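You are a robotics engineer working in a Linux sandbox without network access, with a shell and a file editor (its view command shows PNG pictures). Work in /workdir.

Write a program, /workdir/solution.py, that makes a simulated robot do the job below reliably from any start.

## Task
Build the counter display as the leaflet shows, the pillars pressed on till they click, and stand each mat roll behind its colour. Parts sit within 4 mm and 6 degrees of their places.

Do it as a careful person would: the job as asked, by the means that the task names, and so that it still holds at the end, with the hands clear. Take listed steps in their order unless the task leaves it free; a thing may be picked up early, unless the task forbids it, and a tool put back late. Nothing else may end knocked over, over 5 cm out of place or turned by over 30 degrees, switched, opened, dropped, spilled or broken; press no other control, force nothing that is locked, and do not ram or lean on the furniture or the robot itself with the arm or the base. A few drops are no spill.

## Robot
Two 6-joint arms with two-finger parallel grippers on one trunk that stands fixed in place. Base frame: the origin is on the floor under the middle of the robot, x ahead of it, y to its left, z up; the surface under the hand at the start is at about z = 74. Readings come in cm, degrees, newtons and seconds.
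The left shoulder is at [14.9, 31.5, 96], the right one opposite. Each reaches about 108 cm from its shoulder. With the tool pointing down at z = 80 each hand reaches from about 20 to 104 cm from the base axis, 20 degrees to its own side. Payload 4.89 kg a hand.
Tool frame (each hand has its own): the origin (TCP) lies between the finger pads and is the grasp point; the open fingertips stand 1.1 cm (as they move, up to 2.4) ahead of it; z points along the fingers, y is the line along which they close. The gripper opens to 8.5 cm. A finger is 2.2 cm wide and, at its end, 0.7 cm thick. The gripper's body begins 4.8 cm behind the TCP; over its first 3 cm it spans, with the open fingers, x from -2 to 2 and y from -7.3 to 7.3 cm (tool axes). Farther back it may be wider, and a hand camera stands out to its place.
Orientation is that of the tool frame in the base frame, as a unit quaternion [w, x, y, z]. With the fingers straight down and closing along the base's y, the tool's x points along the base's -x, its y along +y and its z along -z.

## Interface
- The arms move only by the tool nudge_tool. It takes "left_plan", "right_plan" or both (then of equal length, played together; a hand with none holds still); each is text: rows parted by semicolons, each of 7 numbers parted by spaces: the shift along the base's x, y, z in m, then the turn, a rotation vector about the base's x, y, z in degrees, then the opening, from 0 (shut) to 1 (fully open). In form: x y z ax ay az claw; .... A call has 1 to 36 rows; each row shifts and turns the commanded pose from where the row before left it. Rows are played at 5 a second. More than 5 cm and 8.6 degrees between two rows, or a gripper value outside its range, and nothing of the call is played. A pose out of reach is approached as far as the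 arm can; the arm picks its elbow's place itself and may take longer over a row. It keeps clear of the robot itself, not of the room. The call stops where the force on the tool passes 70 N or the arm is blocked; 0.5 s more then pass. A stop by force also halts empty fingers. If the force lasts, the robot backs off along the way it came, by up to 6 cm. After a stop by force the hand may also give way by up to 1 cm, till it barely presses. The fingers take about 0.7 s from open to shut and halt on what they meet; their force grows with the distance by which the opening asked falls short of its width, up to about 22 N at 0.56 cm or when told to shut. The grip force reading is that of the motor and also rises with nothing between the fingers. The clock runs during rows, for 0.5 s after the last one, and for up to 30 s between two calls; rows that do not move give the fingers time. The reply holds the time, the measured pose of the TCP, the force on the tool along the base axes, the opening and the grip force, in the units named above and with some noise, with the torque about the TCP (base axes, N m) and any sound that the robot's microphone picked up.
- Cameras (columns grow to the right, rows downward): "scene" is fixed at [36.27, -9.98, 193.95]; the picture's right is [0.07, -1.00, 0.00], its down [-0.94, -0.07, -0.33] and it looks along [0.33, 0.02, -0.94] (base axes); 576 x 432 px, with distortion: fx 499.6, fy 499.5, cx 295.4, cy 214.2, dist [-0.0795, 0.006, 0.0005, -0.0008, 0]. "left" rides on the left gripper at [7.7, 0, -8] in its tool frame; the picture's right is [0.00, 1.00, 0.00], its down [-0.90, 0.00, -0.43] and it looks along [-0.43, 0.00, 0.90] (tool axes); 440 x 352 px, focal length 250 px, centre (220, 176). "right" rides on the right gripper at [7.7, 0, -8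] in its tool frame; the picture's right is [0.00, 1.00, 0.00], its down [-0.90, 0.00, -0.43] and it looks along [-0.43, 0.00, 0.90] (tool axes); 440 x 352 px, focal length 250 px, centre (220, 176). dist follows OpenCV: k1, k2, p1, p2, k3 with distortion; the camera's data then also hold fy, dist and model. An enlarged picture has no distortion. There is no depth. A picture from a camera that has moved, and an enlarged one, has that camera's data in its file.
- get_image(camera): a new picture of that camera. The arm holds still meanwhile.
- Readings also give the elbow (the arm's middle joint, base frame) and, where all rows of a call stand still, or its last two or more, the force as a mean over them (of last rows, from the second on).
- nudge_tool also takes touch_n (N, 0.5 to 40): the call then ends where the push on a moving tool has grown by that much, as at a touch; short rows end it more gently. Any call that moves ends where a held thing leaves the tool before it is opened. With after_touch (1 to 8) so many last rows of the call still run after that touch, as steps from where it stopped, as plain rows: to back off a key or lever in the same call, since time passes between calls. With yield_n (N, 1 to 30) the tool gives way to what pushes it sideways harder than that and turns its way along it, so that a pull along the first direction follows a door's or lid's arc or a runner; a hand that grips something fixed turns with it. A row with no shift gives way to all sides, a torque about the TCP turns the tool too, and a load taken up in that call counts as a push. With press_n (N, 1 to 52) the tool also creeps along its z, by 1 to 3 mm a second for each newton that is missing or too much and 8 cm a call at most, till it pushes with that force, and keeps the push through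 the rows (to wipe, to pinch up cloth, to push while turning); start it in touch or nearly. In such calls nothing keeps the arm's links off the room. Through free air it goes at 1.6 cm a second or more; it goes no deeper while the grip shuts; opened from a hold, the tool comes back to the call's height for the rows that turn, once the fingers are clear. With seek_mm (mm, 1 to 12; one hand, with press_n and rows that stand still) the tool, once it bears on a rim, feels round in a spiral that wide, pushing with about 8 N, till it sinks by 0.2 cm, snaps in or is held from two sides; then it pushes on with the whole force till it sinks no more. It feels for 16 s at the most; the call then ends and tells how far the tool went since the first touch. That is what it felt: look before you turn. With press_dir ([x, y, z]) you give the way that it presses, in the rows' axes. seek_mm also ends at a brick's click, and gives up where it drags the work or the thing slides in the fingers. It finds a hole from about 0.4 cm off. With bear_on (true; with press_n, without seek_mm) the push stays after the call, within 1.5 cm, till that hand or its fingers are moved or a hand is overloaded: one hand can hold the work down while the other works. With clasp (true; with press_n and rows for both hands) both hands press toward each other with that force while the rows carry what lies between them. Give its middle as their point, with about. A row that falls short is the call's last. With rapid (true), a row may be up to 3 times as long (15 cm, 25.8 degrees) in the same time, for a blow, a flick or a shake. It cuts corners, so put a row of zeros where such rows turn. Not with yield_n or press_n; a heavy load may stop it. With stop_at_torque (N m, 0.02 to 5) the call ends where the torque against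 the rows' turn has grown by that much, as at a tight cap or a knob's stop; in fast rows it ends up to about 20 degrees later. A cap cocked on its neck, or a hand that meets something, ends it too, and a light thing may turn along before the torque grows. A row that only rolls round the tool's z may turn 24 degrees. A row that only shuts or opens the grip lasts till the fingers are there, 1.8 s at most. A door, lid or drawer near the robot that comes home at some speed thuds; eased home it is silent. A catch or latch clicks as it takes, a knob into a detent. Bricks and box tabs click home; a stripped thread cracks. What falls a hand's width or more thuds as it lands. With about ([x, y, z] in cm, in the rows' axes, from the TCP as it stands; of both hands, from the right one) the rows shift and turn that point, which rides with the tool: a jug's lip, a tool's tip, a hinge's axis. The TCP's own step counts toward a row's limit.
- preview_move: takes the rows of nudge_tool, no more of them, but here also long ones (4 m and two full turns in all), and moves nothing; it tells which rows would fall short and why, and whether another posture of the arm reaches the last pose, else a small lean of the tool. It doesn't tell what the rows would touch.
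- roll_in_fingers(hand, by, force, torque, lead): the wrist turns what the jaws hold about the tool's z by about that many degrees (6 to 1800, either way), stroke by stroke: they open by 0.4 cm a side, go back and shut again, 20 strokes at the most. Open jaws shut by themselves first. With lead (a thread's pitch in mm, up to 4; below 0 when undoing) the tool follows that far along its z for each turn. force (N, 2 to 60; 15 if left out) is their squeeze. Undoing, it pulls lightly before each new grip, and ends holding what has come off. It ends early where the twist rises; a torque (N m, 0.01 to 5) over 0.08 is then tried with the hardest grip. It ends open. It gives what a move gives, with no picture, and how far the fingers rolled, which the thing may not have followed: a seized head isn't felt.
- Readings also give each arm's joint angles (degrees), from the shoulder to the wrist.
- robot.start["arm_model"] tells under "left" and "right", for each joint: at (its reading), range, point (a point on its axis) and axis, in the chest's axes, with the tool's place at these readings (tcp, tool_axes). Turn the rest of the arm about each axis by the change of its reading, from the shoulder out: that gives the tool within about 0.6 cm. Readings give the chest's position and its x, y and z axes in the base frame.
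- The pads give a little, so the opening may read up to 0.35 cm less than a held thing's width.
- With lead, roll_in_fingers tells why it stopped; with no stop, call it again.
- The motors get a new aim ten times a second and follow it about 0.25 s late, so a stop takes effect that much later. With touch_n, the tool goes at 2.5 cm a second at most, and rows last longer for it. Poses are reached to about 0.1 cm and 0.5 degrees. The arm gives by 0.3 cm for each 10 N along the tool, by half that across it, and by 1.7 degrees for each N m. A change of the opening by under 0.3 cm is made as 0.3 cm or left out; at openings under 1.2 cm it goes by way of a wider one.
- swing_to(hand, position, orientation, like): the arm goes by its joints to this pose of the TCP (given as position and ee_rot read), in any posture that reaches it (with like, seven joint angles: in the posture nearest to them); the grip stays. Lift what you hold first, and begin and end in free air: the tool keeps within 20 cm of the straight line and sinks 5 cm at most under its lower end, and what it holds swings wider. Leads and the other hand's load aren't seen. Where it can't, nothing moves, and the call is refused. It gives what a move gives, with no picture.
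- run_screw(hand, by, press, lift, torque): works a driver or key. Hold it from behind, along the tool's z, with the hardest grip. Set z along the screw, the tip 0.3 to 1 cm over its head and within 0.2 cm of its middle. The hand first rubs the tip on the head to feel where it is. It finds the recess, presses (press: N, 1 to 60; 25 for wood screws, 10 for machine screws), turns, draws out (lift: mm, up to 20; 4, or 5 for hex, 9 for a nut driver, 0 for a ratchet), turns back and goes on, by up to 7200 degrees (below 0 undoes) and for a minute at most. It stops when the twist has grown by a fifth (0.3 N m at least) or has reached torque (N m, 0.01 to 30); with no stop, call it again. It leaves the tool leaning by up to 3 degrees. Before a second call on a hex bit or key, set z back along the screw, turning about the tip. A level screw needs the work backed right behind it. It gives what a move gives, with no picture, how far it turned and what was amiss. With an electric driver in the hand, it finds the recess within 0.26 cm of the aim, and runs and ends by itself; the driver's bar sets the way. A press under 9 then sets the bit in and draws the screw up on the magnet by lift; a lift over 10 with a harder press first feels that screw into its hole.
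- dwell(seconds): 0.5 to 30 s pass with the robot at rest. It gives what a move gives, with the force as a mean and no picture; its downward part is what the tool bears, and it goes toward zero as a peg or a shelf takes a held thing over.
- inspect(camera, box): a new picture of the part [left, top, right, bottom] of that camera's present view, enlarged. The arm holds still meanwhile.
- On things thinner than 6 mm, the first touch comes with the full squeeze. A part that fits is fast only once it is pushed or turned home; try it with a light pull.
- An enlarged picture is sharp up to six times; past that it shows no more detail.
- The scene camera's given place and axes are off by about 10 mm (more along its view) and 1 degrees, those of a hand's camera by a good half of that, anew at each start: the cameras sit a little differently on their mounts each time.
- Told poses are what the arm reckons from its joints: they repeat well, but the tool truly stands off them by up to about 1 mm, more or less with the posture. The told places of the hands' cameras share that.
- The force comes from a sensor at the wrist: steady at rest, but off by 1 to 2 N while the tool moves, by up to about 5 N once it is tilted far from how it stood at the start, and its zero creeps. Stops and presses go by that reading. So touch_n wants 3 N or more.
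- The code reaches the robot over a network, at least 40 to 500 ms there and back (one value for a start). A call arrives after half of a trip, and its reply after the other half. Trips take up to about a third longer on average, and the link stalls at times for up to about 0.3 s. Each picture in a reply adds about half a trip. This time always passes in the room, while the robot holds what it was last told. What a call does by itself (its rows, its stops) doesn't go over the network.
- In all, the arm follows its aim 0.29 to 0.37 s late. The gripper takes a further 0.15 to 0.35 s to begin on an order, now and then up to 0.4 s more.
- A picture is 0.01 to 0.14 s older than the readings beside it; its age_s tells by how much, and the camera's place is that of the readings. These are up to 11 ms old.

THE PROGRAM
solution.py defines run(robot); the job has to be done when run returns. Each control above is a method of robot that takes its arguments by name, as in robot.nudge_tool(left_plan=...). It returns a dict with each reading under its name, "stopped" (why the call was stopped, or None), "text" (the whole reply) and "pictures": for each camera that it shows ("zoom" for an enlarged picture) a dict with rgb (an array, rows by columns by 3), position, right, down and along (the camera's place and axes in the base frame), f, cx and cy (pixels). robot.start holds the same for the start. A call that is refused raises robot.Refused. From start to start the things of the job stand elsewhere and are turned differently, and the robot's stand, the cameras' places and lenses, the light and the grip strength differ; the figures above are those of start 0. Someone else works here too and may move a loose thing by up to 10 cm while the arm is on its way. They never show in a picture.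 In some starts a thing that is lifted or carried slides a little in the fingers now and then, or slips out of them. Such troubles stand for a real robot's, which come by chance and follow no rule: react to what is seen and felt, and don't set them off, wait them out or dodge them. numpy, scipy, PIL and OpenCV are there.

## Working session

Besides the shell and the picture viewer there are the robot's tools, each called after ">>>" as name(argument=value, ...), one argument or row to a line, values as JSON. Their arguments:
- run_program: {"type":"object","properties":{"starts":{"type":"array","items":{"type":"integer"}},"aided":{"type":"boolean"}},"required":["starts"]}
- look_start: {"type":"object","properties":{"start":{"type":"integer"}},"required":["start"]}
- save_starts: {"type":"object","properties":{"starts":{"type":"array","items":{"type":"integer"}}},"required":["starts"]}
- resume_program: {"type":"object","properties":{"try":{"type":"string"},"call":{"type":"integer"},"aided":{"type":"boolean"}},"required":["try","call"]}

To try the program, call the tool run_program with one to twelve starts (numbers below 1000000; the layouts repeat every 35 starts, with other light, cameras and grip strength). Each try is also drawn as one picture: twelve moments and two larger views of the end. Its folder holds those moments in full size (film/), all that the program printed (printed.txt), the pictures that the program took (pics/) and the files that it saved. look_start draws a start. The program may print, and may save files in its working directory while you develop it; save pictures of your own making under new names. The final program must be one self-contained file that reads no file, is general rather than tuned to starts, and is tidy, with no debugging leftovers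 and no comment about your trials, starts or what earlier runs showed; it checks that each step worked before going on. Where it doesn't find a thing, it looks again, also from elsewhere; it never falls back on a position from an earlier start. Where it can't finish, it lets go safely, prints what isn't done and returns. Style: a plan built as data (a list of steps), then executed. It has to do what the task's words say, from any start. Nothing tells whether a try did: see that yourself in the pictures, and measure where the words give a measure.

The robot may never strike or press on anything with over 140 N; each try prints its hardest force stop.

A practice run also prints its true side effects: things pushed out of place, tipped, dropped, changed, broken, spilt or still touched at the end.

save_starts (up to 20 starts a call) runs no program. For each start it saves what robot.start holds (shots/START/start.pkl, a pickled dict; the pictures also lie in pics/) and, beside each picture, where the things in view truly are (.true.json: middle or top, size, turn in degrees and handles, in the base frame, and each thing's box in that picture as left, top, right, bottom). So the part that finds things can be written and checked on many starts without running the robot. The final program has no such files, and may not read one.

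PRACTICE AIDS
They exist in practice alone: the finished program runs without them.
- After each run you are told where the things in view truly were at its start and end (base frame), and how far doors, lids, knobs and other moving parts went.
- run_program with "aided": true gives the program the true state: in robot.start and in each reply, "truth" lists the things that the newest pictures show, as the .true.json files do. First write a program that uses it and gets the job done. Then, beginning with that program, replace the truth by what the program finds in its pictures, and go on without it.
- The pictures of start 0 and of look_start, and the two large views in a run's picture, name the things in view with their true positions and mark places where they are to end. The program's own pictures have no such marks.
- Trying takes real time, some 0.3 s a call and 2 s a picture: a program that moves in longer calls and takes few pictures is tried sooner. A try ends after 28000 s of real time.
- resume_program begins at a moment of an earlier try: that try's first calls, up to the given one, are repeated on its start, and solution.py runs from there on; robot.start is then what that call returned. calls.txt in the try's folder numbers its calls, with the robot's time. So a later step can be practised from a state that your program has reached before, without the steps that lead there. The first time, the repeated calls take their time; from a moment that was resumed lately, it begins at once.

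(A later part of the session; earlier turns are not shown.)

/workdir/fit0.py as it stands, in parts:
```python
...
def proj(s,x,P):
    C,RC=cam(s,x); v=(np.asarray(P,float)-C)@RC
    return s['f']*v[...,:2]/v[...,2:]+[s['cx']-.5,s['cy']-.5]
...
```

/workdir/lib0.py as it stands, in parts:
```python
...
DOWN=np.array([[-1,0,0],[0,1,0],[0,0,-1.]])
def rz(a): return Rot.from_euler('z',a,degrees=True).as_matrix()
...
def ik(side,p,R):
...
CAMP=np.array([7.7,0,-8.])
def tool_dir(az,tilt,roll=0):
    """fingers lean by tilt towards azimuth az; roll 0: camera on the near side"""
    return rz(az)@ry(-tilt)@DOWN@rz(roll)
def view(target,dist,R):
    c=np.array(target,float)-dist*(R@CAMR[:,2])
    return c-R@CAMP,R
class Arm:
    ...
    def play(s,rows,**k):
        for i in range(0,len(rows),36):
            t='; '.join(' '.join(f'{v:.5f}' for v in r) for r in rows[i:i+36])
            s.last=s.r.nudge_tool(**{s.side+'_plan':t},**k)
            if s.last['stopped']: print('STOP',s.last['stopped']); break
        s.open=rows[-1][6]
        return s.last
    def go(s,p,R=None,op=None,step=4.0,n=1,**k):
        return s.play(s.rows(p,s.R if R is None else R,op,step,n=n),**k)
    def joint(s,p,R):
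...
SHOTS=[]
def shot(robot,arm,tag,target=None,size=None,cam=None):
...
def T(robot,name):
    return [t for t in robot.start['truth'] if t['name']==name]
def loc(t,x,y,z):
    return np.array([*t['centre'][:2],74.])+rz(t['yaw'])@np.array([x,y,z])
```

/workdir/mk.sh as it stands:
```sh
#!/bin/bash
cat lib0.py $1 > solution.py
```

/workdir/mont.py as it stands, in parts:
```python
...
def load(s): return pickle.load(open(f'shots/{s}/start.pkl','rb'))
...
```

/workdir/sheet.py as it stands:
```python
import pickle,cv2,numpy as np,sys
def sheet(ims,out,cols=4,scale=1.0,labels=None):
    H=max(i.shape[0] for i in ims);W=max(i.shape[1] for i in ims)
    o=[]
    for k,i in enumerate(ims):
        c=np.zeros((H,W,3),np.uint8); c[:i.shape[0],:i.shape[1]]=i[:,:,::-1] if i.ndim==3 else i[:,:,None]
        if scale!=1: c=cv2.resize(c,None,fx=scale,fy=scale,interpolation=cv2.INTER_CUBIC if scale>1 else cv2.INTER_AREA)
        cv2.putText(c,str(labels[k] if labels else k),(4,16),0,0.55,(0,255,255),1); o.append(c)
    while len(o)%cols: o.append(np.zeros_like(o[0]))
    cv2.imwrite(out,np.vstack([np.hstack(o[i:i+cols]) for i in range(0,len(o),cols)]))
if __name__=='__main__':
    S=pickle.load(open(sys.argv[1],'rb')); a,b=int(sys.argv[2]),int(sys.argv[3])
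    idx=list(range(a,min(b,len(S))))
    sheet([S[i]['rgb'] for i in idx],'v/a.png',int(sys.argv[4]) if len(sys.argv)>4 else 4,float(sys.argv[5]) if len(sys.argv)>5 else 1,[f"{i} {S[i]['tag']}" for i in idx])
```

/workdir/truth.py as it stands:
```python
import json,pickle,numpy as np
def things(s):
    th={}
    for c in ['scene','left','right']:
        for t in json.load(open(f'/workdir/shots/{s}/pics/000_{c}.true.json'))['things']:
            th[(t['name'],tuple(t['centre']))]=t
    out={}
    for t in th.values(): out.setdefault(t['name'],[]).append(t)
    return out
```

View /workdir/v/a.png

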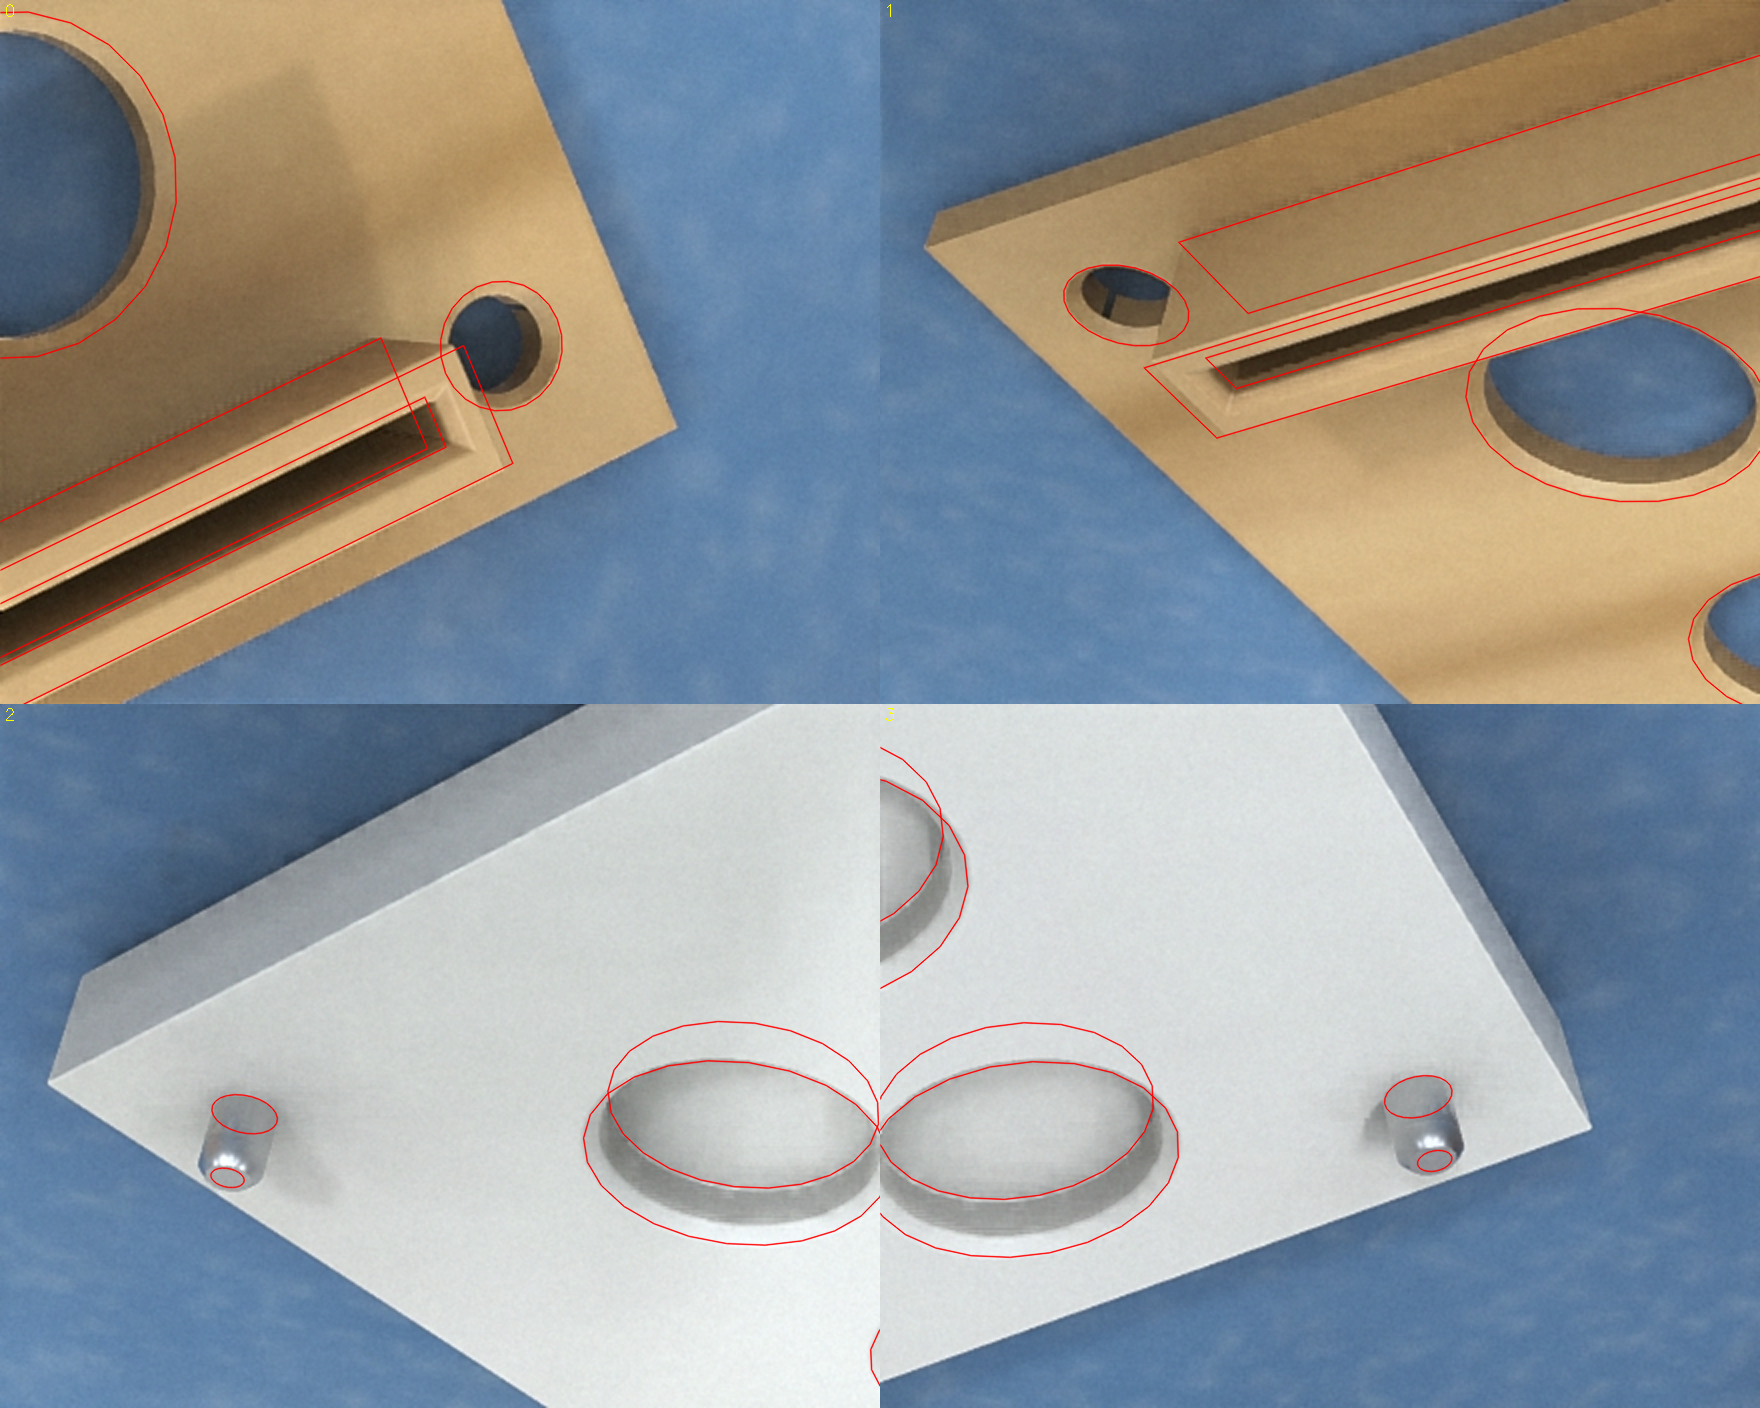

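```bash
cd /workdir; cat > e3.py <<'E'
def run(robot):
    R=Arm(robot,'right'); L=Arm(robot,'left')
    c=T(robot,'header card')[0]
    R.joint([62,-22,105],DOWN)
    L.joint(*view([62,-22,114],50,tool_dir(-90,64.5,0)))
    def both(tag):
        s=shot(robot,L,tag,R.p+[0,0,8],36); s['op']=R.p; s['oR']=R.R; s['ogap']=R.last['right_finger_gap']; s['oq']=R.q
    both('side'); shot(robot,L,'wide')
    R.joint([62,-22,105],rz(90)@DOWN)
    for op in (1,0.6,0.4,0.24,0):
        R.go(R.p,op=op,n=6); print(R.last['right_finger_gap']); both('front%.2f'%op); 
        shot(robot,R,'own%.2f'%op)
    R.joint([62,-22,105],DOWN); both('side shut')
    R.go(R.p,op=1,n=5)
    R.joint([60,-40,105],DOWN)
    L.joint([70,40,110],DOWN)
    for tg,d,Rr in ((c['centre'],32,tool_dir(-100,40,-90)),(c['centre'],32,tool_dir(-110,35,90)),(c['centre'],32,tool_dir(-120,30,0))):
        if L.joint(*view(tg,d,Rr)) is None: continue
        shot(robot,L,'cardback')
    pickle.dump(SHOTS,open('shots.pkl','wb'))
E
./mk.sh e3.py; python3 - <<'E'
from lib0 import *
from truth import things
c=things(21)['header card'][0]; print(c)
for tg,d,Rr in ((c['centre'],32,tool_dir(-100,40,-90)),(c['centre'],32,tool_dir(-110,35,90)),(c['centre'],32,tool_dir(-120,30,0))):
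    p,R=view(tg,d,Rr); print(p,p+R@CAMP,ik('left',p,R))
p,R=view([62,-22,114],50,tool_dir(-90,64.5,0));print(p,ik('left',p,R))
E
```

```text
{'name': 'header card', 'centre': [86.2, 25.2, 83.1], 'size': [17.0, 0.4, 15.0], 'yaw': -106.0, 'tilt': 0, 'foot_top_z': [75.6, 90.6]}
[82.56373913 39.47588896 99.102362  ] [ 75.87367061  45.8771577  105.23071754] [-18.77686748  46.59903545   0.          48.98694497  73.5901082
  55.70846078 -35.63929525]
[ 95.99254819  34.38655037 100.21175854] [104.79757893  36.06487962 106.7649749 ] None
[94.04645697 38.79046214 98.16092427] [ 99.38065478  48.02956375 101.23912751] None
[ 62.          17.4630706  117.53350521] [ -11.07348571    8.76460812    0.           90.50822082   77.33923775
   27.65225974 -114.44669095]
```

```bash
cd /workdir; python3 - <<'E'
s=open('e3.py').read()
s=s[:s.index("    for tg,d,Rr in")]+'''
    G=rz(c['yaw'])@np.array([[-1,0,0],[0,1,0],[0,0,-1.]])
    g=loc(c,0,0,15.3)
    L.joint(g+[0,0,6],G); shot(robot,L,'pre')
    L.go(g,G,op=0.4,step=2); L.go(L.p,op=0,n=5); print(L.last['text']); shot(robot,L,'grip')
    for k in range(4):
        L.go(L.p+[0,0.5,0],n=3,step=1); print('push',L.p,L.last['left_wrist_force'],L.last['left_torque'])
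    print([t for t in robot.get_image(camera='scene')['truth'] if 'card' in t['name']])
    L.go(g,G,n=3)
    L.go(L.p+[0,0,8],step=2); r=robot.dwell(seconds=1); print(r['left_wrist_force'],r['left_torque']); shot(robot,L,'lift')
    shot(robot,L,'scene',L.p-[0,0,6],30,'scene')
    L.joint([75,30,108],rz(70)@G); shot(robot,L,'scene',L.p-[0,0,6],30,'scene');shot(robot,L,'held')
    L.joint([75,30,108],rz(-55)@G); shot(robot,L,'scene',L.p-[0,0,6],30,'scene')
    pickle.dump(SHOTS,open('shots.pkl','wb'))
'''
open('e3.py','w').write(s)
E
./mk.sh e3.py
```

```text
(no output)
```

>>> run_program(
  starts=[21],
  aided=true,
)

```text
start 21: the program ran to its end; ended at 63 s after 45 calls; force stops 0; side effects: cd header is still touched; picture: runs/006_start21/film.png
truly, at the start (base frame, cm): display base middle [79.0, -6.3, 75.5], turned -169.0 degrees; mat roll middle [71.0, 16.6, 82.1], turned 69.0 degrees; mat roll middle [66.1, 10.0, 82.1], turned 119.0 degrees; header card middle [86.2, 25.2, 83.1], turned -106.0 degrees; mat roll middle [64.4, 21.4, 82.1], turned -81.0 degrees; mat roll middle [71.8, 10.8, 82.1], turned 169.0 degrees; hole deck middle [82.3, -31.5, 75.3], turned -85.0 degrees; mat roll middle [70.1, 22.3, 82.1], turned -31.0 degrees; mat roll middle [65.2, 15.7, 82.1], turned 19.0 degrees; pillar middle [64.0, -22.9, 77.5], turned -92.0 degrees; pillar middle [68.9, -22.3, 77.5], turned -76.0 degrees; pillar middle [69.7, -36.9, 75.0], turned 82.0 degrees; pillar middle [64.0, -31.4, 75.0], turned 143.0 degrees; roll holder middle [68.1, 16.1, 75.6], turned -81.0 degrees; card holder middle [86.2, 25.2, 75.7], turned -106.0 degrees
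truly, at the end (base frame, cm): display base middle [79.0, -6.3, 75.5], turned -169.0 degrees; mat roll middle [71.0, 16.6, 82.1], turned 69.0 degrees; mat roll middle [66.1, 10.0, 82.1], turned 119.0 degrees; header card middle [75.0, 30.0, 101.7], turned -161.0 degrees; mat roll middle [64.4, 21.4, 82.1], turned -81.0 degrees; mat roll middle [71.8, 10.8, 82.1], turned 169.0 degrees; hole deck middle [82.3, -31.5, 75.3], turned -85.0 degrees; mat roll middle [70.1, 22.3, 82.1], turned -31.0 degrees; mat roll middle [65.2, 15.7, 82.1], turned 19.0 degrees; pillar middle [64.0, -22.9, 77.5], turned -92.0 degrees; pillar middle [68.9, -22.3, 77.5], turned -76.0 degrees; pillar middle [69.7, -36.9, 75.0], turned 82.0 degrees; pillar middle [64.0, -31.4, 75.0], turned 143.0 degrees; card holder middle [86.1, 25.5, 75.7], turned -106.0 degrees; roll holder middle [68.1, 16.1, 75.6], turned -81.0 degrees
right err [-0.04  0.04 -0.03] [0. 0. 0.] dq [ 0.1  0.   0.  -0.  -0.1  0.   0.1]
left err [0.   0.01 0.01] [-0.14 -0.09  0.16] dq [-0.  -0.2  0.   0.3  0.4 -0.2  0.1]
right err [-0.03 -0.01 -0.01] [ 0.08  0.08 -0.08] dq [-0.   0.   0.  -0.  -0.2 -0.1  0.1]
8.52
5.12
3.43
2.04
0.0
right err [-0.04 -0.02  0.  ] [0. 0. 0.] dq [-0.  -0.1  0.   0.1  0.   0.  -0. ]
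right err [0.07 0.06 0.02] [ 0.11 -0.11  0.  ] dq [ 0.   0.   0.  -0.1 -0.  -0.1  0. ]
left err [ 0.02 -0.01  0.  ] [-0.23  0.34  0.  ] dq [-0.   0.2  0.  -0.3 -0.5 -0.1 -0.1]
left err [-0.02 -0.06 -0.05] [-0.14  0.18 -0.26] dq [-0.   0.   0.  -0.1 -0.1 -0.1 -0.2]
clock: 44.3
left_position: [86.19, 25.27, 89.36]
left_ee_rot: [0.003, 0.797, 0.604, 0.001]
left_wrist_force: [0.3, -0.5, 1.0]
left_mean force: [0.43, -0.57, 0.95]
left_torque: [0.08, 0.05, 0.01]
left_finger_gap: 0.41
left_grasp_force: 26.1
left_joint angles: [2.3, 50.3, 0.0, 54.0, 104.6, 89.8, -103.3]
left_elbow: [38.61, 39.99, 123.21]
right_position: [60.08, -39.91, 105.02]
right_ee_rot: [0.0, 0.0, 1.0, 0.0]
right_wrist_force: [0.7, 1.0, 0.2]
right_mean force: [0.71, 1.03, 0.04]
right_torque: [-0.15, 0.1, -0.01]
right_finger_gap: 8.52
right_grasp_force: 0.1
right_joint angles: [-12.2, 5.8, 0.0, 97.6, 103.4, 90.0, -12.2]
right_elbow: [10.29, -42.17, 138.29]
left joints allow a turn about the tool's z of: [70.0, -270.0]
chest position: [0.0, -0.0, 95.99]
chest axes: [[1.0, 0.0, 0.0], [0.0, 1.0, 0.0], [0.0, 0.0, 1.0]]
push [86.18 25.76 89.36] [0.5, -1.1, 0.1] [-0.02, 0.06, -0.02]
push [86.22 26.3  89.39] [0.5, -1.5, 0.2] [-0.01, 0.07, 0.0]
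push [86.23 26.76 89.37] [0.8, -2.3, 0.2] [0.12, 0.12, -0.02]
push [86.23 27.24 89.38] [0.2, -1.5, 0.2] [0.03, 0.01, 0.0]
[{'name': 'header card', 'centre': [86.3, 27.2, 83.1], 'size': [17.0, 0.4, 15.0], 'yaw': -106.0, 'tilt': 0, 'foot_top_z': [75.6, 90.6]}, {'name': 'card holder', 'centre': [86.3, 26.9, 75.7], 'size': [20.0, 7.0, 3.4], 'yaw': -106.0, 'tilt': 0, 'foot_top_z': [74.0, 77.4]}]
[0.6, -0.2, 0.2] [0.03, 0.08, 0.02]
left err [ 0.    0.04 -0.04] [-0.07  0.14  0.25] dq [-0.  -0.   0.  -0.  -0.1  0.   0.3]
left err [ 0.02  0.03 -0.05] [-0.15  0.21  0.  ] dq [-0.   0.1  0.  -0.1 -0.1 -0.1 -0. ]
```

```bash
cd /workdir; python3 sheet.py runs/006_start21/shots.pkl 0 20 5 0.7
```

```text
(no output)
```

View /workdir/v/a.png

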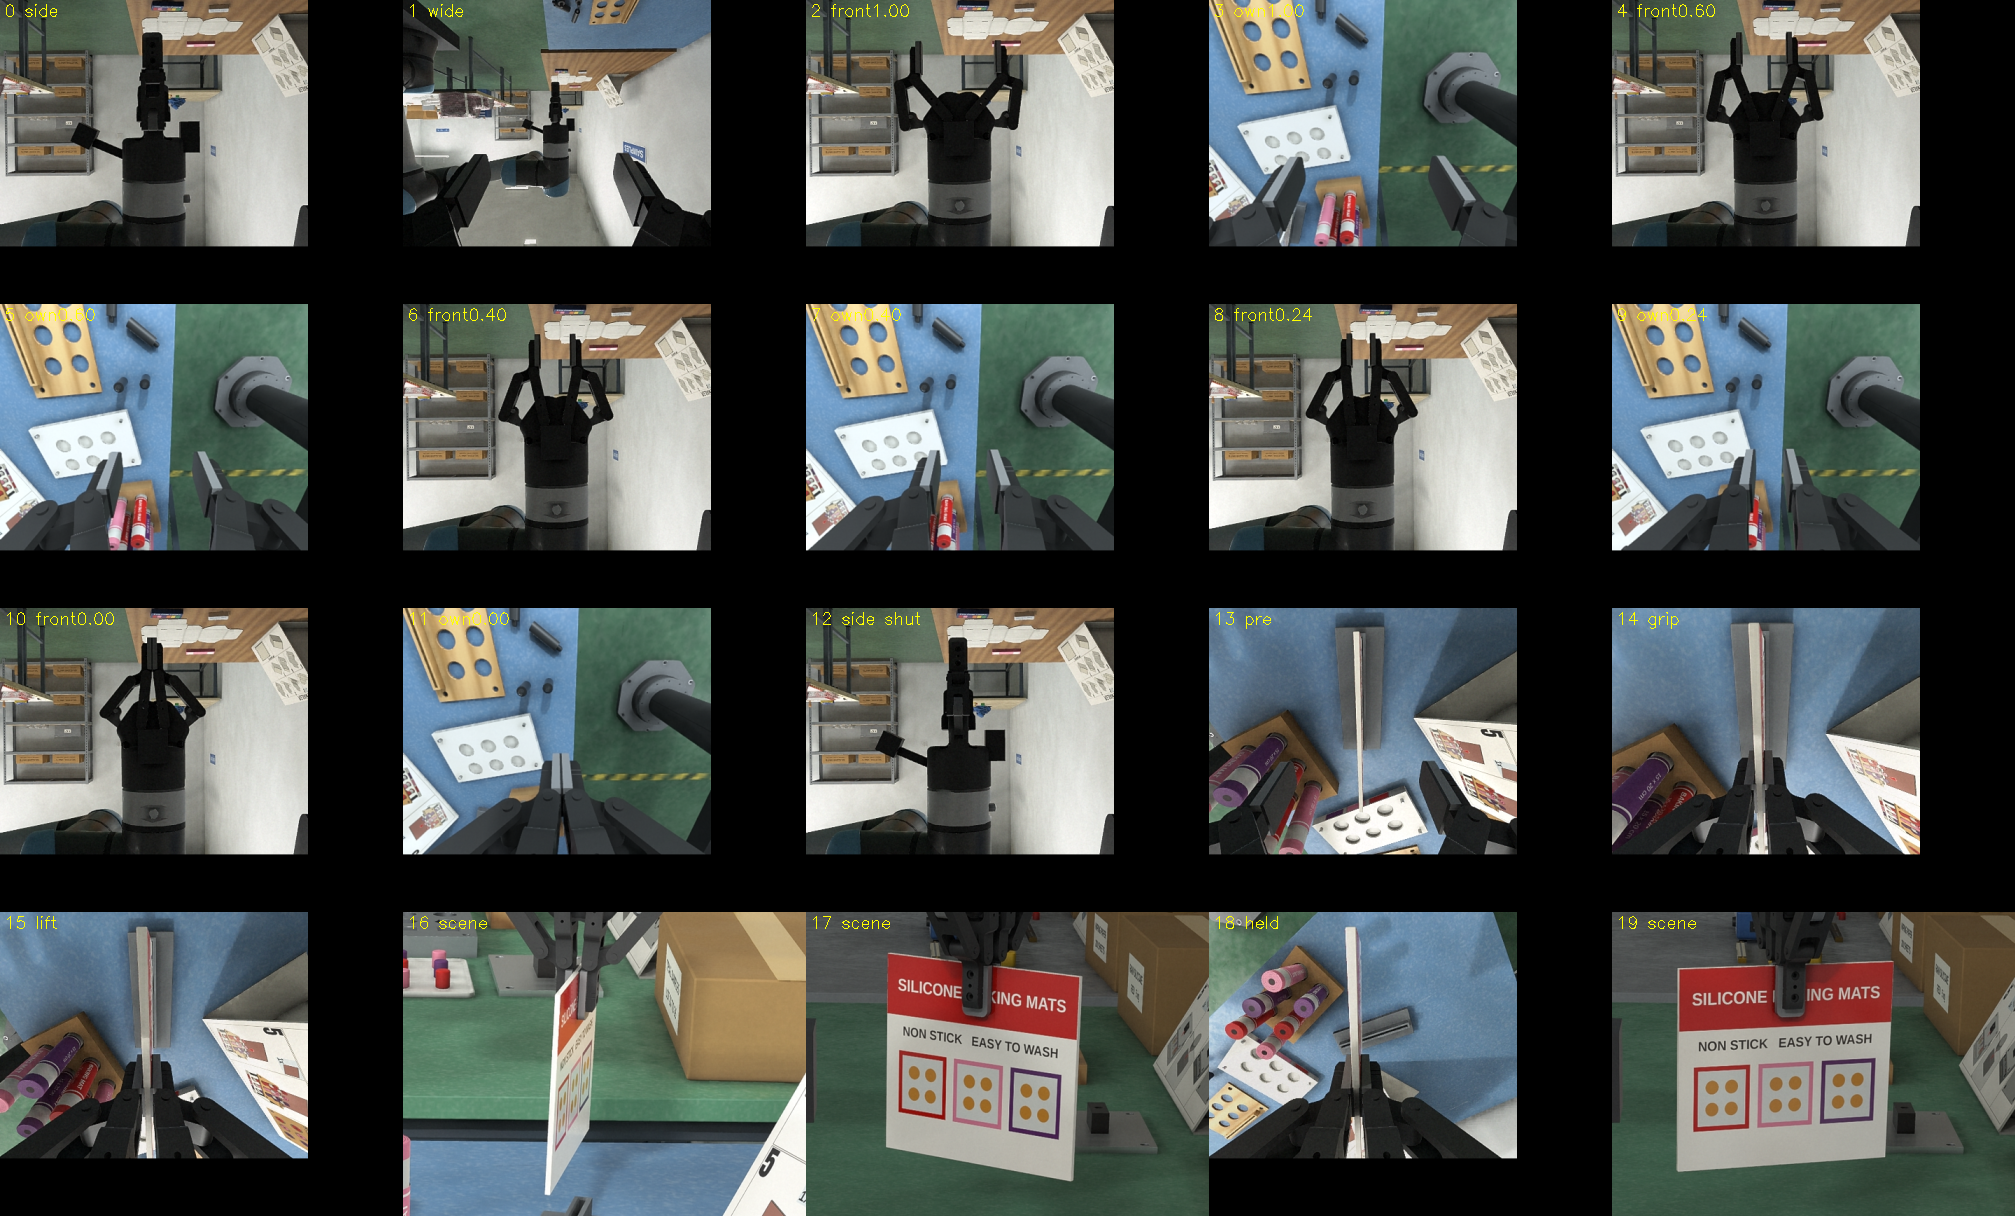

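```bash
cd /workdir; cat > cal3.py <<'E'
from fit0 import *
S=pickle.load(open('runs/006_start21/shots.pkl','rb'))
ims=[]
for i,ax in ((0,0),(2,1),(6,1),(10,1)):
    s=S[i]; k=22; a=np.arange(-11*k,11*k)/k; z=np.arange(-26*k,4*k)/k
    A,Z=np.meshgrid(a,z); P=np.zeros(A.shape+(3,)); P[...,ax]=A; P[...,2]=Z
    u=proj(s,np.zeros(6),P@s['oR'].T+s['op']).astype(np.float32)
    im=cv2.remap(s['rgb'],u[...,0],u[...,1],cv2.INTER_CUBIC); im=(255*(im/255.)**0.55).astype(np.uint8)
    for v in range(-10,11,2):
        cv2.line(im,((v+11)*k,0),((v+11)*k,30*k),(255,255,0) if v else (255,0,0),1); cv2.putText(im,str(v),((v+11)*k+2,30*k-5),0,.4,(255,0,0))
    for v in range(-26,4,2):
        cv2.line(im,(0,(v+26)*k),(22*k,(v+26)*k),(255,255,0) if v else (255,0,0),1); cv2.putText(im,str(v),(0,(v+26)*k-2),0,.4,(255,0,0))
    ims.append(im)
sheet(ims,'v/a.png',4)
E
python3 cal3.py
```

```text
(no output)
```

View /workdir/v/a.png

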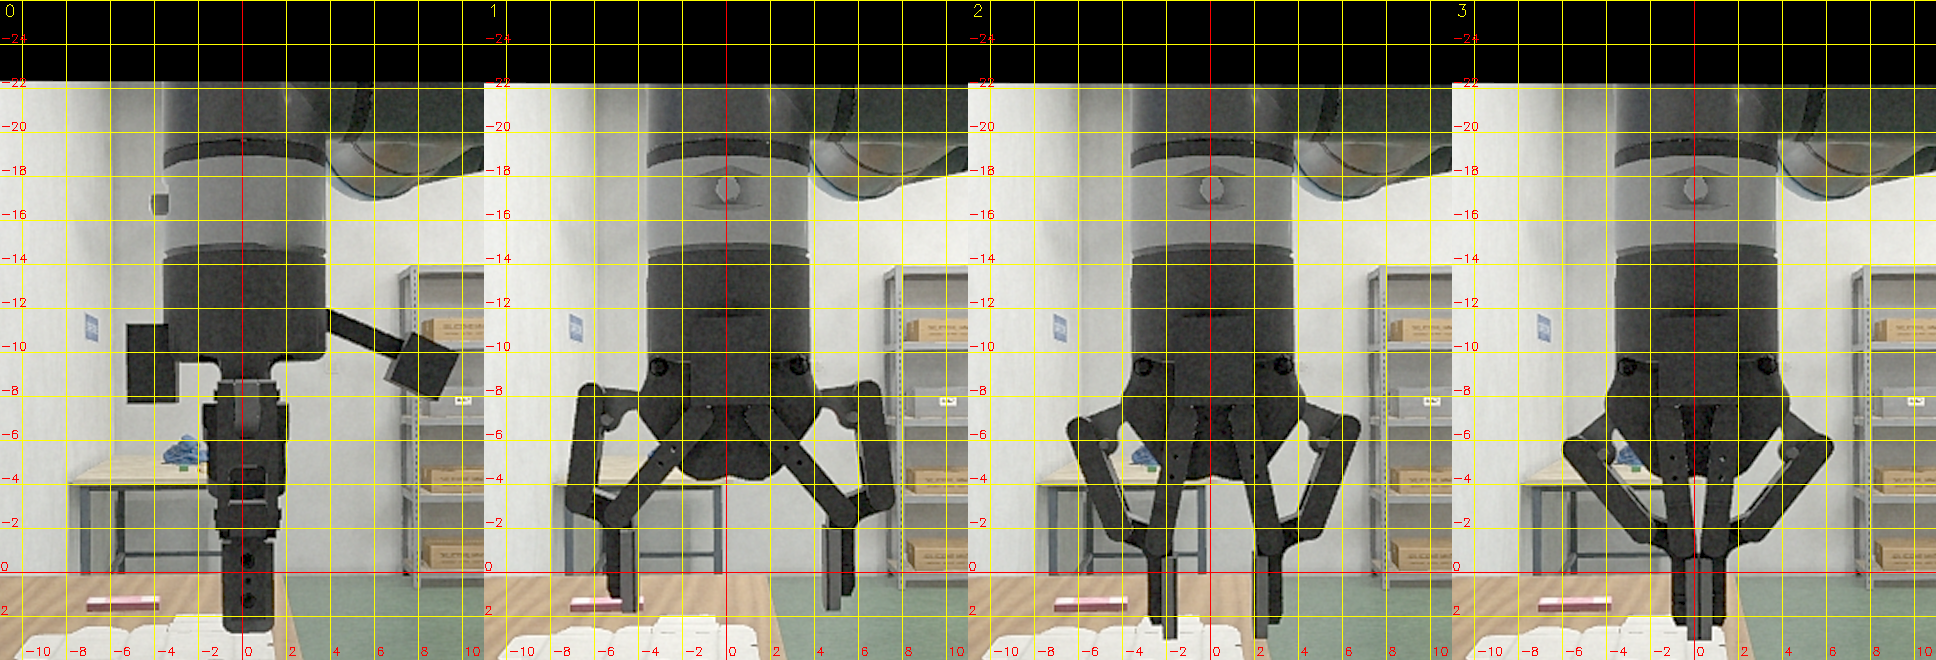

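```bash
cd /workdir; cat > e4.py <<'E'
def brief(A,tag):
    r=A.last; s=A.side
    extra={k:v for k,v in r.items() if not k.startswith(('left','right','chest')) and k not in('text','truth','pictures','clock') and v is not None}
    print(tag,r['clock'],A.p,r[s+'_wrist_force'],r[s+'_torque'],r[s+'_finger_gap'],r[s+'_grasp_force'],extra)
def tr(robot,name): return [(t['centre'],t['yaw'],t['tilt'],t['foot_top_z']) for t in robot.get_image(camera='scene')['truth'] if name in t['name']]
def run(robot):
    R=Arm(robot,'right'); L=Arm(robot,'left')
    b=T(robot,'display base')[0]; d=T(robot,'hole deck')[0]; P=T(robot,'pillar')
    L.joint([50,45,110],DOWN)
    studs=[loc(b,x,y,2) for x,y in((-10.4,5.7),(-10.4,-5.7),(10.4,-5.7),(10.4,5.7))]
    st=[p for p in P if p['tilt']==0]
    for k,(p,s) in enumerate(zip(st,studs)):
        G=tool_dir(10,[0,25,0,0][k])
        off=-0.6*G[:,2]+[0,0,4.5]
        g=np.array([*p['centre'][:2],74])+off
        R.open=0.45
        R.joint(g+[0,0,8],G); R.go(g,G,step=2); R.go(R.p,op=0,n=1); brief(R,'grip'); shot(robot,R,'grip')
        R.go(g+[0,0,8],G); R.joint(s+off+[0,0,6],G); R.go(s+off+[0,0,2],G,step=1.5); brief(R,'hover'); shot(robot,R,'hover');shot(robot,R,'hover',s+[0,0,2],8)
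        if k%2==0:
            for i in range(16):
                R.play([[0,0,-0.002,0,0,0,0]]+[[0]*7]*2); brief(R,'dn')
                if R.last['right_wrist_force'][2]>35 or 'sound' in str(R.last['text']) and 0: break
        else:
            R.go(s+off+[0,0,-.3],G,step=.3,touch_n=4); brief(R,'touch')
            R.play([[0]*7]*10,press_n=25,press_dir=[0,0,-1],seek_mm=4); brief(R,'seek'); print(R.last['text'])
        shot(robot,R,'in')
        R.go(R.p,op=0.45,n=1); brief(R,'open'); R.go(R.p+[0,0,8]); print(tr(robot,'pillar'),tr(robot,'base'))
    R.joint([65,-35,100],DOWN)
    G=rz(d['yaw']+180)@DOWN
    if abs(ik('right',loc(d,0,5.7,3.1),G)[6])>170: G=rz(180)@G
    g=loc(d,0,5.7,3.15); R.joint(g+[0,0,6],G); R.go(g,G,step=2); R.go(R.p,op=0,n=1); brief(R,'grip'); shot(robot,R,'deck')
    R.go(g+[0,0,6],G,step=1.5); R.play([[0]*7]*5); brief(R,'lift'); shot(robot,R,'deck'); print(tr(robot,'deck')); shot(robot,R,'sc',R.p,35,'scene')
    R.go(g+[0,0,0.1],G,step=1.5); R.go(R.p,op=0.45,n=1); R.go(R.p+[0,0,8])
E
./mk.sh e4.py
```

```text
(no output)
```

>>> run_program(
  starts=[8],
  aided=true,
)

```text
start 8: the program ran to its end; ended at 144 s after 106 calls; force stops 0; side effects: none; picture: runs/007_start8/film.png
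truly, at the start (base frame, cm): display base middle [74.4, -6.4, 75.5], turned -2.0 degrees; mat roll middle [75.4, 20.4, 82.1], turned 32.0 degrees; mat roll middle [67.6, 18.0, 82.1], turned 82.0 degrees; header card middle [94.5, 25.2, 83.1], turned -126.0 degrees; mat roll middle [73.0, 28.2, 82.1], turned -118.0 degrees; mat roll middle [72.7, 15.3, 82.1], turned 132.0 degrees; hole deck middle [83.0, -35.9, 75.3], turned 159.0 degrees; mat roll middle [78.1, 25.5, 82.1], turned -68.0 degrees; mat roll middle [70.3, 23.1, 82.1], turned -18.0 degrees; pillar middle [77.8, -17.5, 77.5], turned -110.0 degrees; pillar middle [62.2, -24.7, 77.5], turned -94.0 degrees; pillar middle [61.6, -35.5, 77.5], turned -106.0 degrees; pillar middle [61.2, -31.1, 77.5], turned -100.0 degrees
truly, at the end (base frame, cm): display base middle [74.1, -6.5, 75.5], turned -4.0 degrees; mat roll middle [75.4, 20.4, 82.1], turned 32.0 degrees; mat roll middle [67.6, 18.0, 82.1], turned 82.0 degrees; header card middle [94.5, 25.2, 83.1], turned -126.0 degrees; mat roll middle [73.0, 28.2, 82.1], turned -118.0 degrees; mat roll middle [72.7, 15.3, 82.1], turned 132.0 degrees; hole deck middle [83.0, -35.9, 75.3], turned 159.0 degrees; mat roll middle [78.1, 25.5, 82.1], turned -68.0 degrees; mat roll middle [70.3, 23.1, 82.1], turned -18.0 degrees; pillar middle [64.1, -0.1, 79.6], turned -112.0 degrees; pillar middle [63.3, -11.5, 79.7], turned -94.0 degrees; pillar middle [94.5, -17.7, 75.0], turned 143.0 degrees; pillar middle [84.9, -1.6, 79.6], turned -101.0 degrees; leaflet middle [110.8, -11.1, 87.3], turned -97.0 degrees
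along as the tool got", 'stopped in row 7 (right hand)': "the force on the tool changed by as much as was asked; the commanded pose now lies on the row's line, as far along as the tool got"}
STOP stopped in row 10 (right hand): it sank and bears again, or is held from two sides; the commanded pose is now the measured one
seek 125.5 [84.94 -1.56 81.08] [0.0, -0.3, 1.9] [0.04, -0.03, 0.03] 1.99 27.1 {'stopped': 'stopped in row 10 (right hand): it sank and bears again, or is held from two sides; the commanded pose is now the measured one', 'the right tool went since the first touch': [-0.09, -0.48, -1.0], 'heard': 'snap', 'stopped in row 10 (right hand)': 'it sank and bears again, or is held from two sides; the commanded pose is now the measured one'}
clock: 125.5
left_position: [50.0, 45.0, 110.05]
left_ee_rot: [0.0, 0.0, 1.0, 0.0]
left_wrist_force: [-0.6, 0.2, 0.1]
left_mean force: [-0.22, 0.78, 0.31]
left_torque: [-0.04, -0.09, 0.02]
left_finger_gap: 8.5
left_grasp_force: 0.0
left_joint angles: [-21.6, -9.5, 0.0, 104.9, 95.4, 90.0, -21.6]
left_elbow: [-0.3, 38.8, 137.9]
right_position: [84.94, -1.56, 81.08]
right_ee_rot: [0.002, -0.087, 0.996, 0.0]
right_wrist_force: [0.0, -0.3, 1.9]
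right_mean force: [-0.4, -0.16, 8.13]
right_torque: [0.04, -0.03, 0.03]
right_finger_gap: 1.99
right_grasp_force: 27.1
right_joint angles: [18.4, 67.0, 0.0, 33.8, 101.0, 90.0, 8.4]
right_elbow: [42.91, -29.0, 112.59]
right joints allow a turn about the tool's z of: [160.0, -180.0]
the right tool went since the first touch: [-0.09, -0.48, -1.0]
chest position: [0.0, -0.0, 96.0]
chest axes: [[1.0, 0.0, 0.0001], [0.0, 1.0, 0.0], [-0.0001, 0.0, 1.0]]
heard: snap
stopped in row 10 (right hand): it sank and bears again, or is held from two sides; the commanded pose is now the measured one
open 126.9 [85.03 -1.53 81.05] [-0.2, -0.2, 0.9] [0.03, -0.02, 0.02] 3.88 0.0 {}
[([64.1, -0.1, 79.6], -112.0, 0, [76.0, 83.1]), ([63.3, -11.5, 79.7], -94.0, 0, [76.1, 83.2]), ([94.5, -17.7, 75.0], 143.0, 90, [73.6, 76.4]), ([84.9, -1.6, 79.6], -101.0, 0, [76.0, 83.1])] [([74.1, -6.5, 75.5], -4.0, 0, [74.0, 77.0])]
right err [ 0.03 -0.06  0.07] [0.   0.23 0.  ] dq [-0.   0.1  0.  -0.3 -0.4  0.  -0. ]
right err [-0.03  0.07  0.01] [0.   0.   0.13] dq [ 0.  -0.1  0.   0.1  0.1  0.   0. ]
grip 136.3 [ 80.93 -41.23  77.14] [0.0, -0.5, 0.5] [0.02, -0.06, 0.01] 1.47 26.9 {}
lift 139.7 [ 81.02 -41.26  83.14] [0.0, 0.0, -1.5] [-0.05, 0.02, 0.01] 1.47 27.2 {}
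[([83.1, -36.0, 81.3], 159.0, 0, [80.0, 82.6])]
```

```bash
cd /workdir; grep -E "^(grip|hover|dn|touch|seek|open|\[\()" runs/007_start8/printed.txt | cut -c1-330; python3 sheet.py runs/007_start8/shots.pkl 0 20 5 0.8
```

```text
grip 7.0 [ 77.84 -17.52  79.12] [0.3, 0.2, 0.7] [-0.01, 0.03, 0.04] 1.99 26.9 {}
hover 11.3 [64.18 -0.32 83.16] [0.3, 0.0, 0.0] [0.0, 0.03, 0.02] 1.99 26.7 {}
dn 12.8 [64.17 -0.33 82.91] [0.2, 0.0, 0.5] [0.02, 0.0, 0.02] 1.99 27.1 {}
dn 14.1 [64.17 -0.35 82.7 ] [0.3, -0.4, 0.2] [0.06, 0.03, 0.02] 1.99 26.9 {}
dn 15.4 [64.18 -0.34 82.52] [0.1, 0.1, 0.2] [-0.02, 0.0, 0.02] 1.99 26.8 {}
dn 16.7 [64.18 -0.33 82.28] [-0.1, 0.2, -0.2] [-0.03, -0.02, 0.04] 1.99 26.3 {}
dn 18.0 [64.17 -0.31 82.09] [0.0, -0.1, 0.2] [0.07, -0.03, 0.04] 1.99 26.5 {}
dn 19.2 [64.2  -0.29 82.02] [1.2, 1.4, 2.7] [0.09, -0.07, 0.01] 1.99 26.3 {}
dn 20.5 [64.21 -0.39 81.67] [0.0, 0.4, -0.4] [0.05, 0.0, 0.01] 1.99 27.1 {}
dn 21.8 [64.23 -0.38 81.5 ] [0.3, 0.0, -0.3] [0.03, 0.02, 0.01] 1.99 26.4 {}
dn 23.1 [64.22 -0.39 81.29] [0.3, -0.2, -0.2] [0.04, 0.03, 0.02] 1.99 26.7 {}
dn 24.4 [64.24 -0.38 81.25] [-0.3, -0.4, 3.3] [0.02, 0.02, 0.02] 1.99 26.7 {}
dn 25.7 [64.22 -0.38 81.24] [0.6, -0.5, 6.0] [0.03, -0.01, 0.01] 1.99 26.9 {}
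dn 27.0 [64.23 -0.36 81.24] [0.1, -1.0, 10.0] [0.0, 0.07, 0.02] 1.99 26.7 {}
dn 28.3 [64.24 -0.33 81.22] [-0.9, -1.5, 14.2] [0.01, 0.05, 0.02] 1.99 27.4 {}
dn 29.6 [64.21 -0.34 81.13] [-2.7, -2.5, 16.7] [-0.01, 0.08, 0.01] 1.99 26.6 {'heard': 'snap'}
dn 30.9 [64.22 -0.33 81.13] [-5.7, -3.8, 20.9] [0.0, 0.09, 0.0] 1.99 26.7 {}
dn 32.2 [64.22 -0.33 81.13] [-6.8, -4.4, 25.2] [-0.02, 0.15, 0.0] 1.99 26.9 {}
open 34.0 [64.3  -0.32 81.12] [0.1, -0.2, -0.2] [0.02, 0.0, 0.02] 3.88 0.0 {}
[([64.2, -0.4, 79.6], -110.0, 0, [76.0, 83.1]), ([62.2, -24.7, 77.5], -94.0, 0, [74.0, 81.1]), ([61.6, -35.5, 77.5], -106.0, 0, [74.0, 81.1]), ([61.2, -31.1, 77.5], -100.0, 0, [74.0, 81.1])] [([74.4, -6.4, 75.5], -2.0, 0, [74.0, 77.0])]
grip 40.5 [ 62.02 -24.71  79.03] [-0.4, -0.6, 0.7] [0.11, -0.05, 0.04] 1.99 26.8 {}
hover 44.9 [ 63.59 -11.78  83.04] [-0.2, -0.8, 0.7] [0.12, 0.01, 0.06] 1.99 27.0 {}
touch 47.4 [ 63.55 -11.8   81.15] [-0.4, -0.4, 1.5] [0.09, 0.0, 0.05] 1.99 26.8 {'stopped': "stopped in row 8 (right hand): the force on the tool changed by as much as was asked; the commanded pose now lies on the row's line, as far along as the tool got", 'stopped in row 8 (right hand)': "the force on the tool changed by as muc
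seek 64.7 [ 63.28 -11.56  81.03] [-2.0, 2.7, 9.2] [0.2, 0.02, 0.04] 1.99 26.3 {'the right tool went since the first touch': [-0.27, 0.23, -0.09]}
open 67.1 [ 63.27 -11.56  81.07] [-0.4, -0.6, 0.7] [0.09, -0.02, 0.03] 3.88 0.1 {}
[([64.2, -0.1, 79.6], -112.0, 0, [76.0, 83.1]), ([63.4, -11.5, 79.7], -94.0, 0, [76.1, 83.2]), ([61.6, -35.5, 77.5], -106.0, 0, [74.0, 81.1]), ([61.2, -31.1, 77.5], -100.0, 0, [74.0, 81.1])] [([74.2, -6.5, 75.5], -4.0, 0, [74.0, 77.0])]
grip 73.2 [ 61.65 -35.55  79.26] [0.0, 0.0, 6.4] [0.16, 0.0, 0.01] 1.99 26.6 {}
hover 78.4 [ 84.61 -12.47  83.11] [-0.2, -0.1, -0.4] [-0.01, -0.05, 0.05] 1.99 26.9 {}
dn 79.8 [ 84.65 -12.48  82.92] [0.1, -0.5, -0.1] [0.07, 0.01, 0.02] 1.99 27.1 {}
dn 81.1 [ 84.63 -12.49  82.69] [0.2, -0.5, -0.1] [0.07, 0.02, 0.03] 1.99 26.6 {}
dn 82.4 [ 84.64 -12.48  82.49] [0.0, 0.0, 0.1] [0.01, 0.0, 0.01] 1.99 27.0 {}
dn 83.7 [ 84.63 -12.47  82.38] [-0.1, 0.0, 2.4] [-0.01, -0.03, 0.02] 1.99 26.4 {}
dn 85.0 [ 84.63 -12.47  82.38] [-0.9, -0.2, 6.3] [-0.03, 0.04, 0.03] 1.99 26.8 {}
dn 86.3 [ 84.63 -12.46  82.38] [-1.4, -0.2, 9.8] [-0.08, 0.12, 0.02] 1.99 26.7 {}
dn 87.6 [ 84.64 -12.46  82.38] [-2.1, -0.6, 13.6] [-0.08, 0.19, 0.01] 1.99 26.9 {}
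dn 88.9 [ 84.66 -12.45  82.37] [-2.9, -0.4, 17.0] [-0.12, 0.14, 0.02] 1.99 26.7 {}
dn 90.2 [ 84.65 -12.45  82.37] [-1.3, -0.4, 18.5] [-0.1, 0.11, 0.02] 1.99 26.3 {}
dn 91.5 [ 84.72 -12.43  82.34] [-1.0, -0.3, 21.5] [-0.12, 0.08, 0.02] 1.99 27.4 {}
dn 92.8 [ 84.78 -12.43  82.31] [0.4, 0.2, 25.2] [-0.15, 0.04, 0.02] 1.96 26.9 {}
dn 94.2 [ 84.83 -12.42  82.26] [1.6, 0.2, 27.4] [-0.12, 0.0, 0.04] 1.96 26.9 {}
dn 95.5 [ 84.93 -12.39  81.91] [4.6, 1.1, 24.3] [-0.13, -0.08, 0.05] 1.96 26.8 {}
dn 96.8 [ 84.95 -12.38  81.88] [3.2, 0.6, 27.8] [-0.1, -0.03, 0.04] 1.96 26.7 {}
dn 98.1 [ 84.97 -12.38  81.75] [4.5, 0.9, 27.4] [-0.07, -0.18, 0.05] 1.96 26.9 {}
dn 99.4 [ 85.02 -12.39  81.56] [5.7, 0.9, 27.7] [-0.07, -0.12, 0.04] 1.96 27.3 {}
open 101.6 [ 85.01 -12.39  81.56] [-0.2, -0.2, 0.3] [0.03, -0.03, 0.01] 3.88 0.1 {}
[([64.2, -0.1, 79.6], -112.0, 0, [76.0, 83.1]), ([63.4, -11.5, 79.7], -94.0, 0, [76.1, 83.2]), ([94.4, -17.5, 75.0], 143.0, 90, [73.7, 76.3]), ([61.2, -31.1, 77.5], -100.0, 0, [74.0, 81.1])] [([74.2, -6.5, 75.5], -4.0, 0, [74.0, 77.0])]
grip 108.4 [ 61.25 -31.1   79.09] [0.3, 0.0, 0.3] [0.0, 0.03, 0.03] 1.99 27.0 {}
hover 114.2 [85.02 -1.07 83.06] [0.1, 0.0, -0.1] [-0.01, -0.01, 0.03] 1.99 27.2 {}
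touch 116.2 [85.04 -1.07 82.08] [0.1, -0.1, 1.0] [0.02, 0.0, 0.04] 1.99 26.2 {'stopped': "stopped in row 7 (right hand): the force on the tool changed by as much as was asked; the commanded pose now lies on the row's line, as far along as the tool got", 'stopped in row 7 (right hand)': "the force on the tool changed by as much a
seek 125.5 [84.94 -1.56 81.08] [0.0, -0.3, 1.9] [0.04, -0.03, 0.03] 1.99 27.1 {'stopped': 'stopped in row 10 (right hand): it sank and bears again, or is held from two sides; the commanded pose is now the measured one', 'the right tool went since the first touch': [-0.09, -0.48, -1.0], 'heard': 'snap', 'stopped in row 10 (right 
open 126.9 [85.03 -1.53 81.05] [-0.2, -0.2, 0.9] [0.03, -0.02, 0.02] 3.88 0.0 {}
[([64.1, -0.1, 79.6], -112.0, 0, [76.0, 83.1]), ([63.3, -11.5, 79.7], -94.0, 0, [76.1, 83.2]), ([94.5, -17.7, 75.0], 143.0, 90, [73.6, 76.4]), ([84.9, -1.6, 79.6], -101.0, 0, [76.0, 83.1])] [([74.1, -6.5, 75.5], -4.0, 0, [74.0, 77.0])]
grip 136.3 [ 80.93 -41.23  77.14] [0.0, -0.5, 0.5] [0.02, -0.06, 0.01] 1.47 26.9 {}
[([83.1, -36.0, 81.3], 159.0, 0, [80.0, 82.6])]
```

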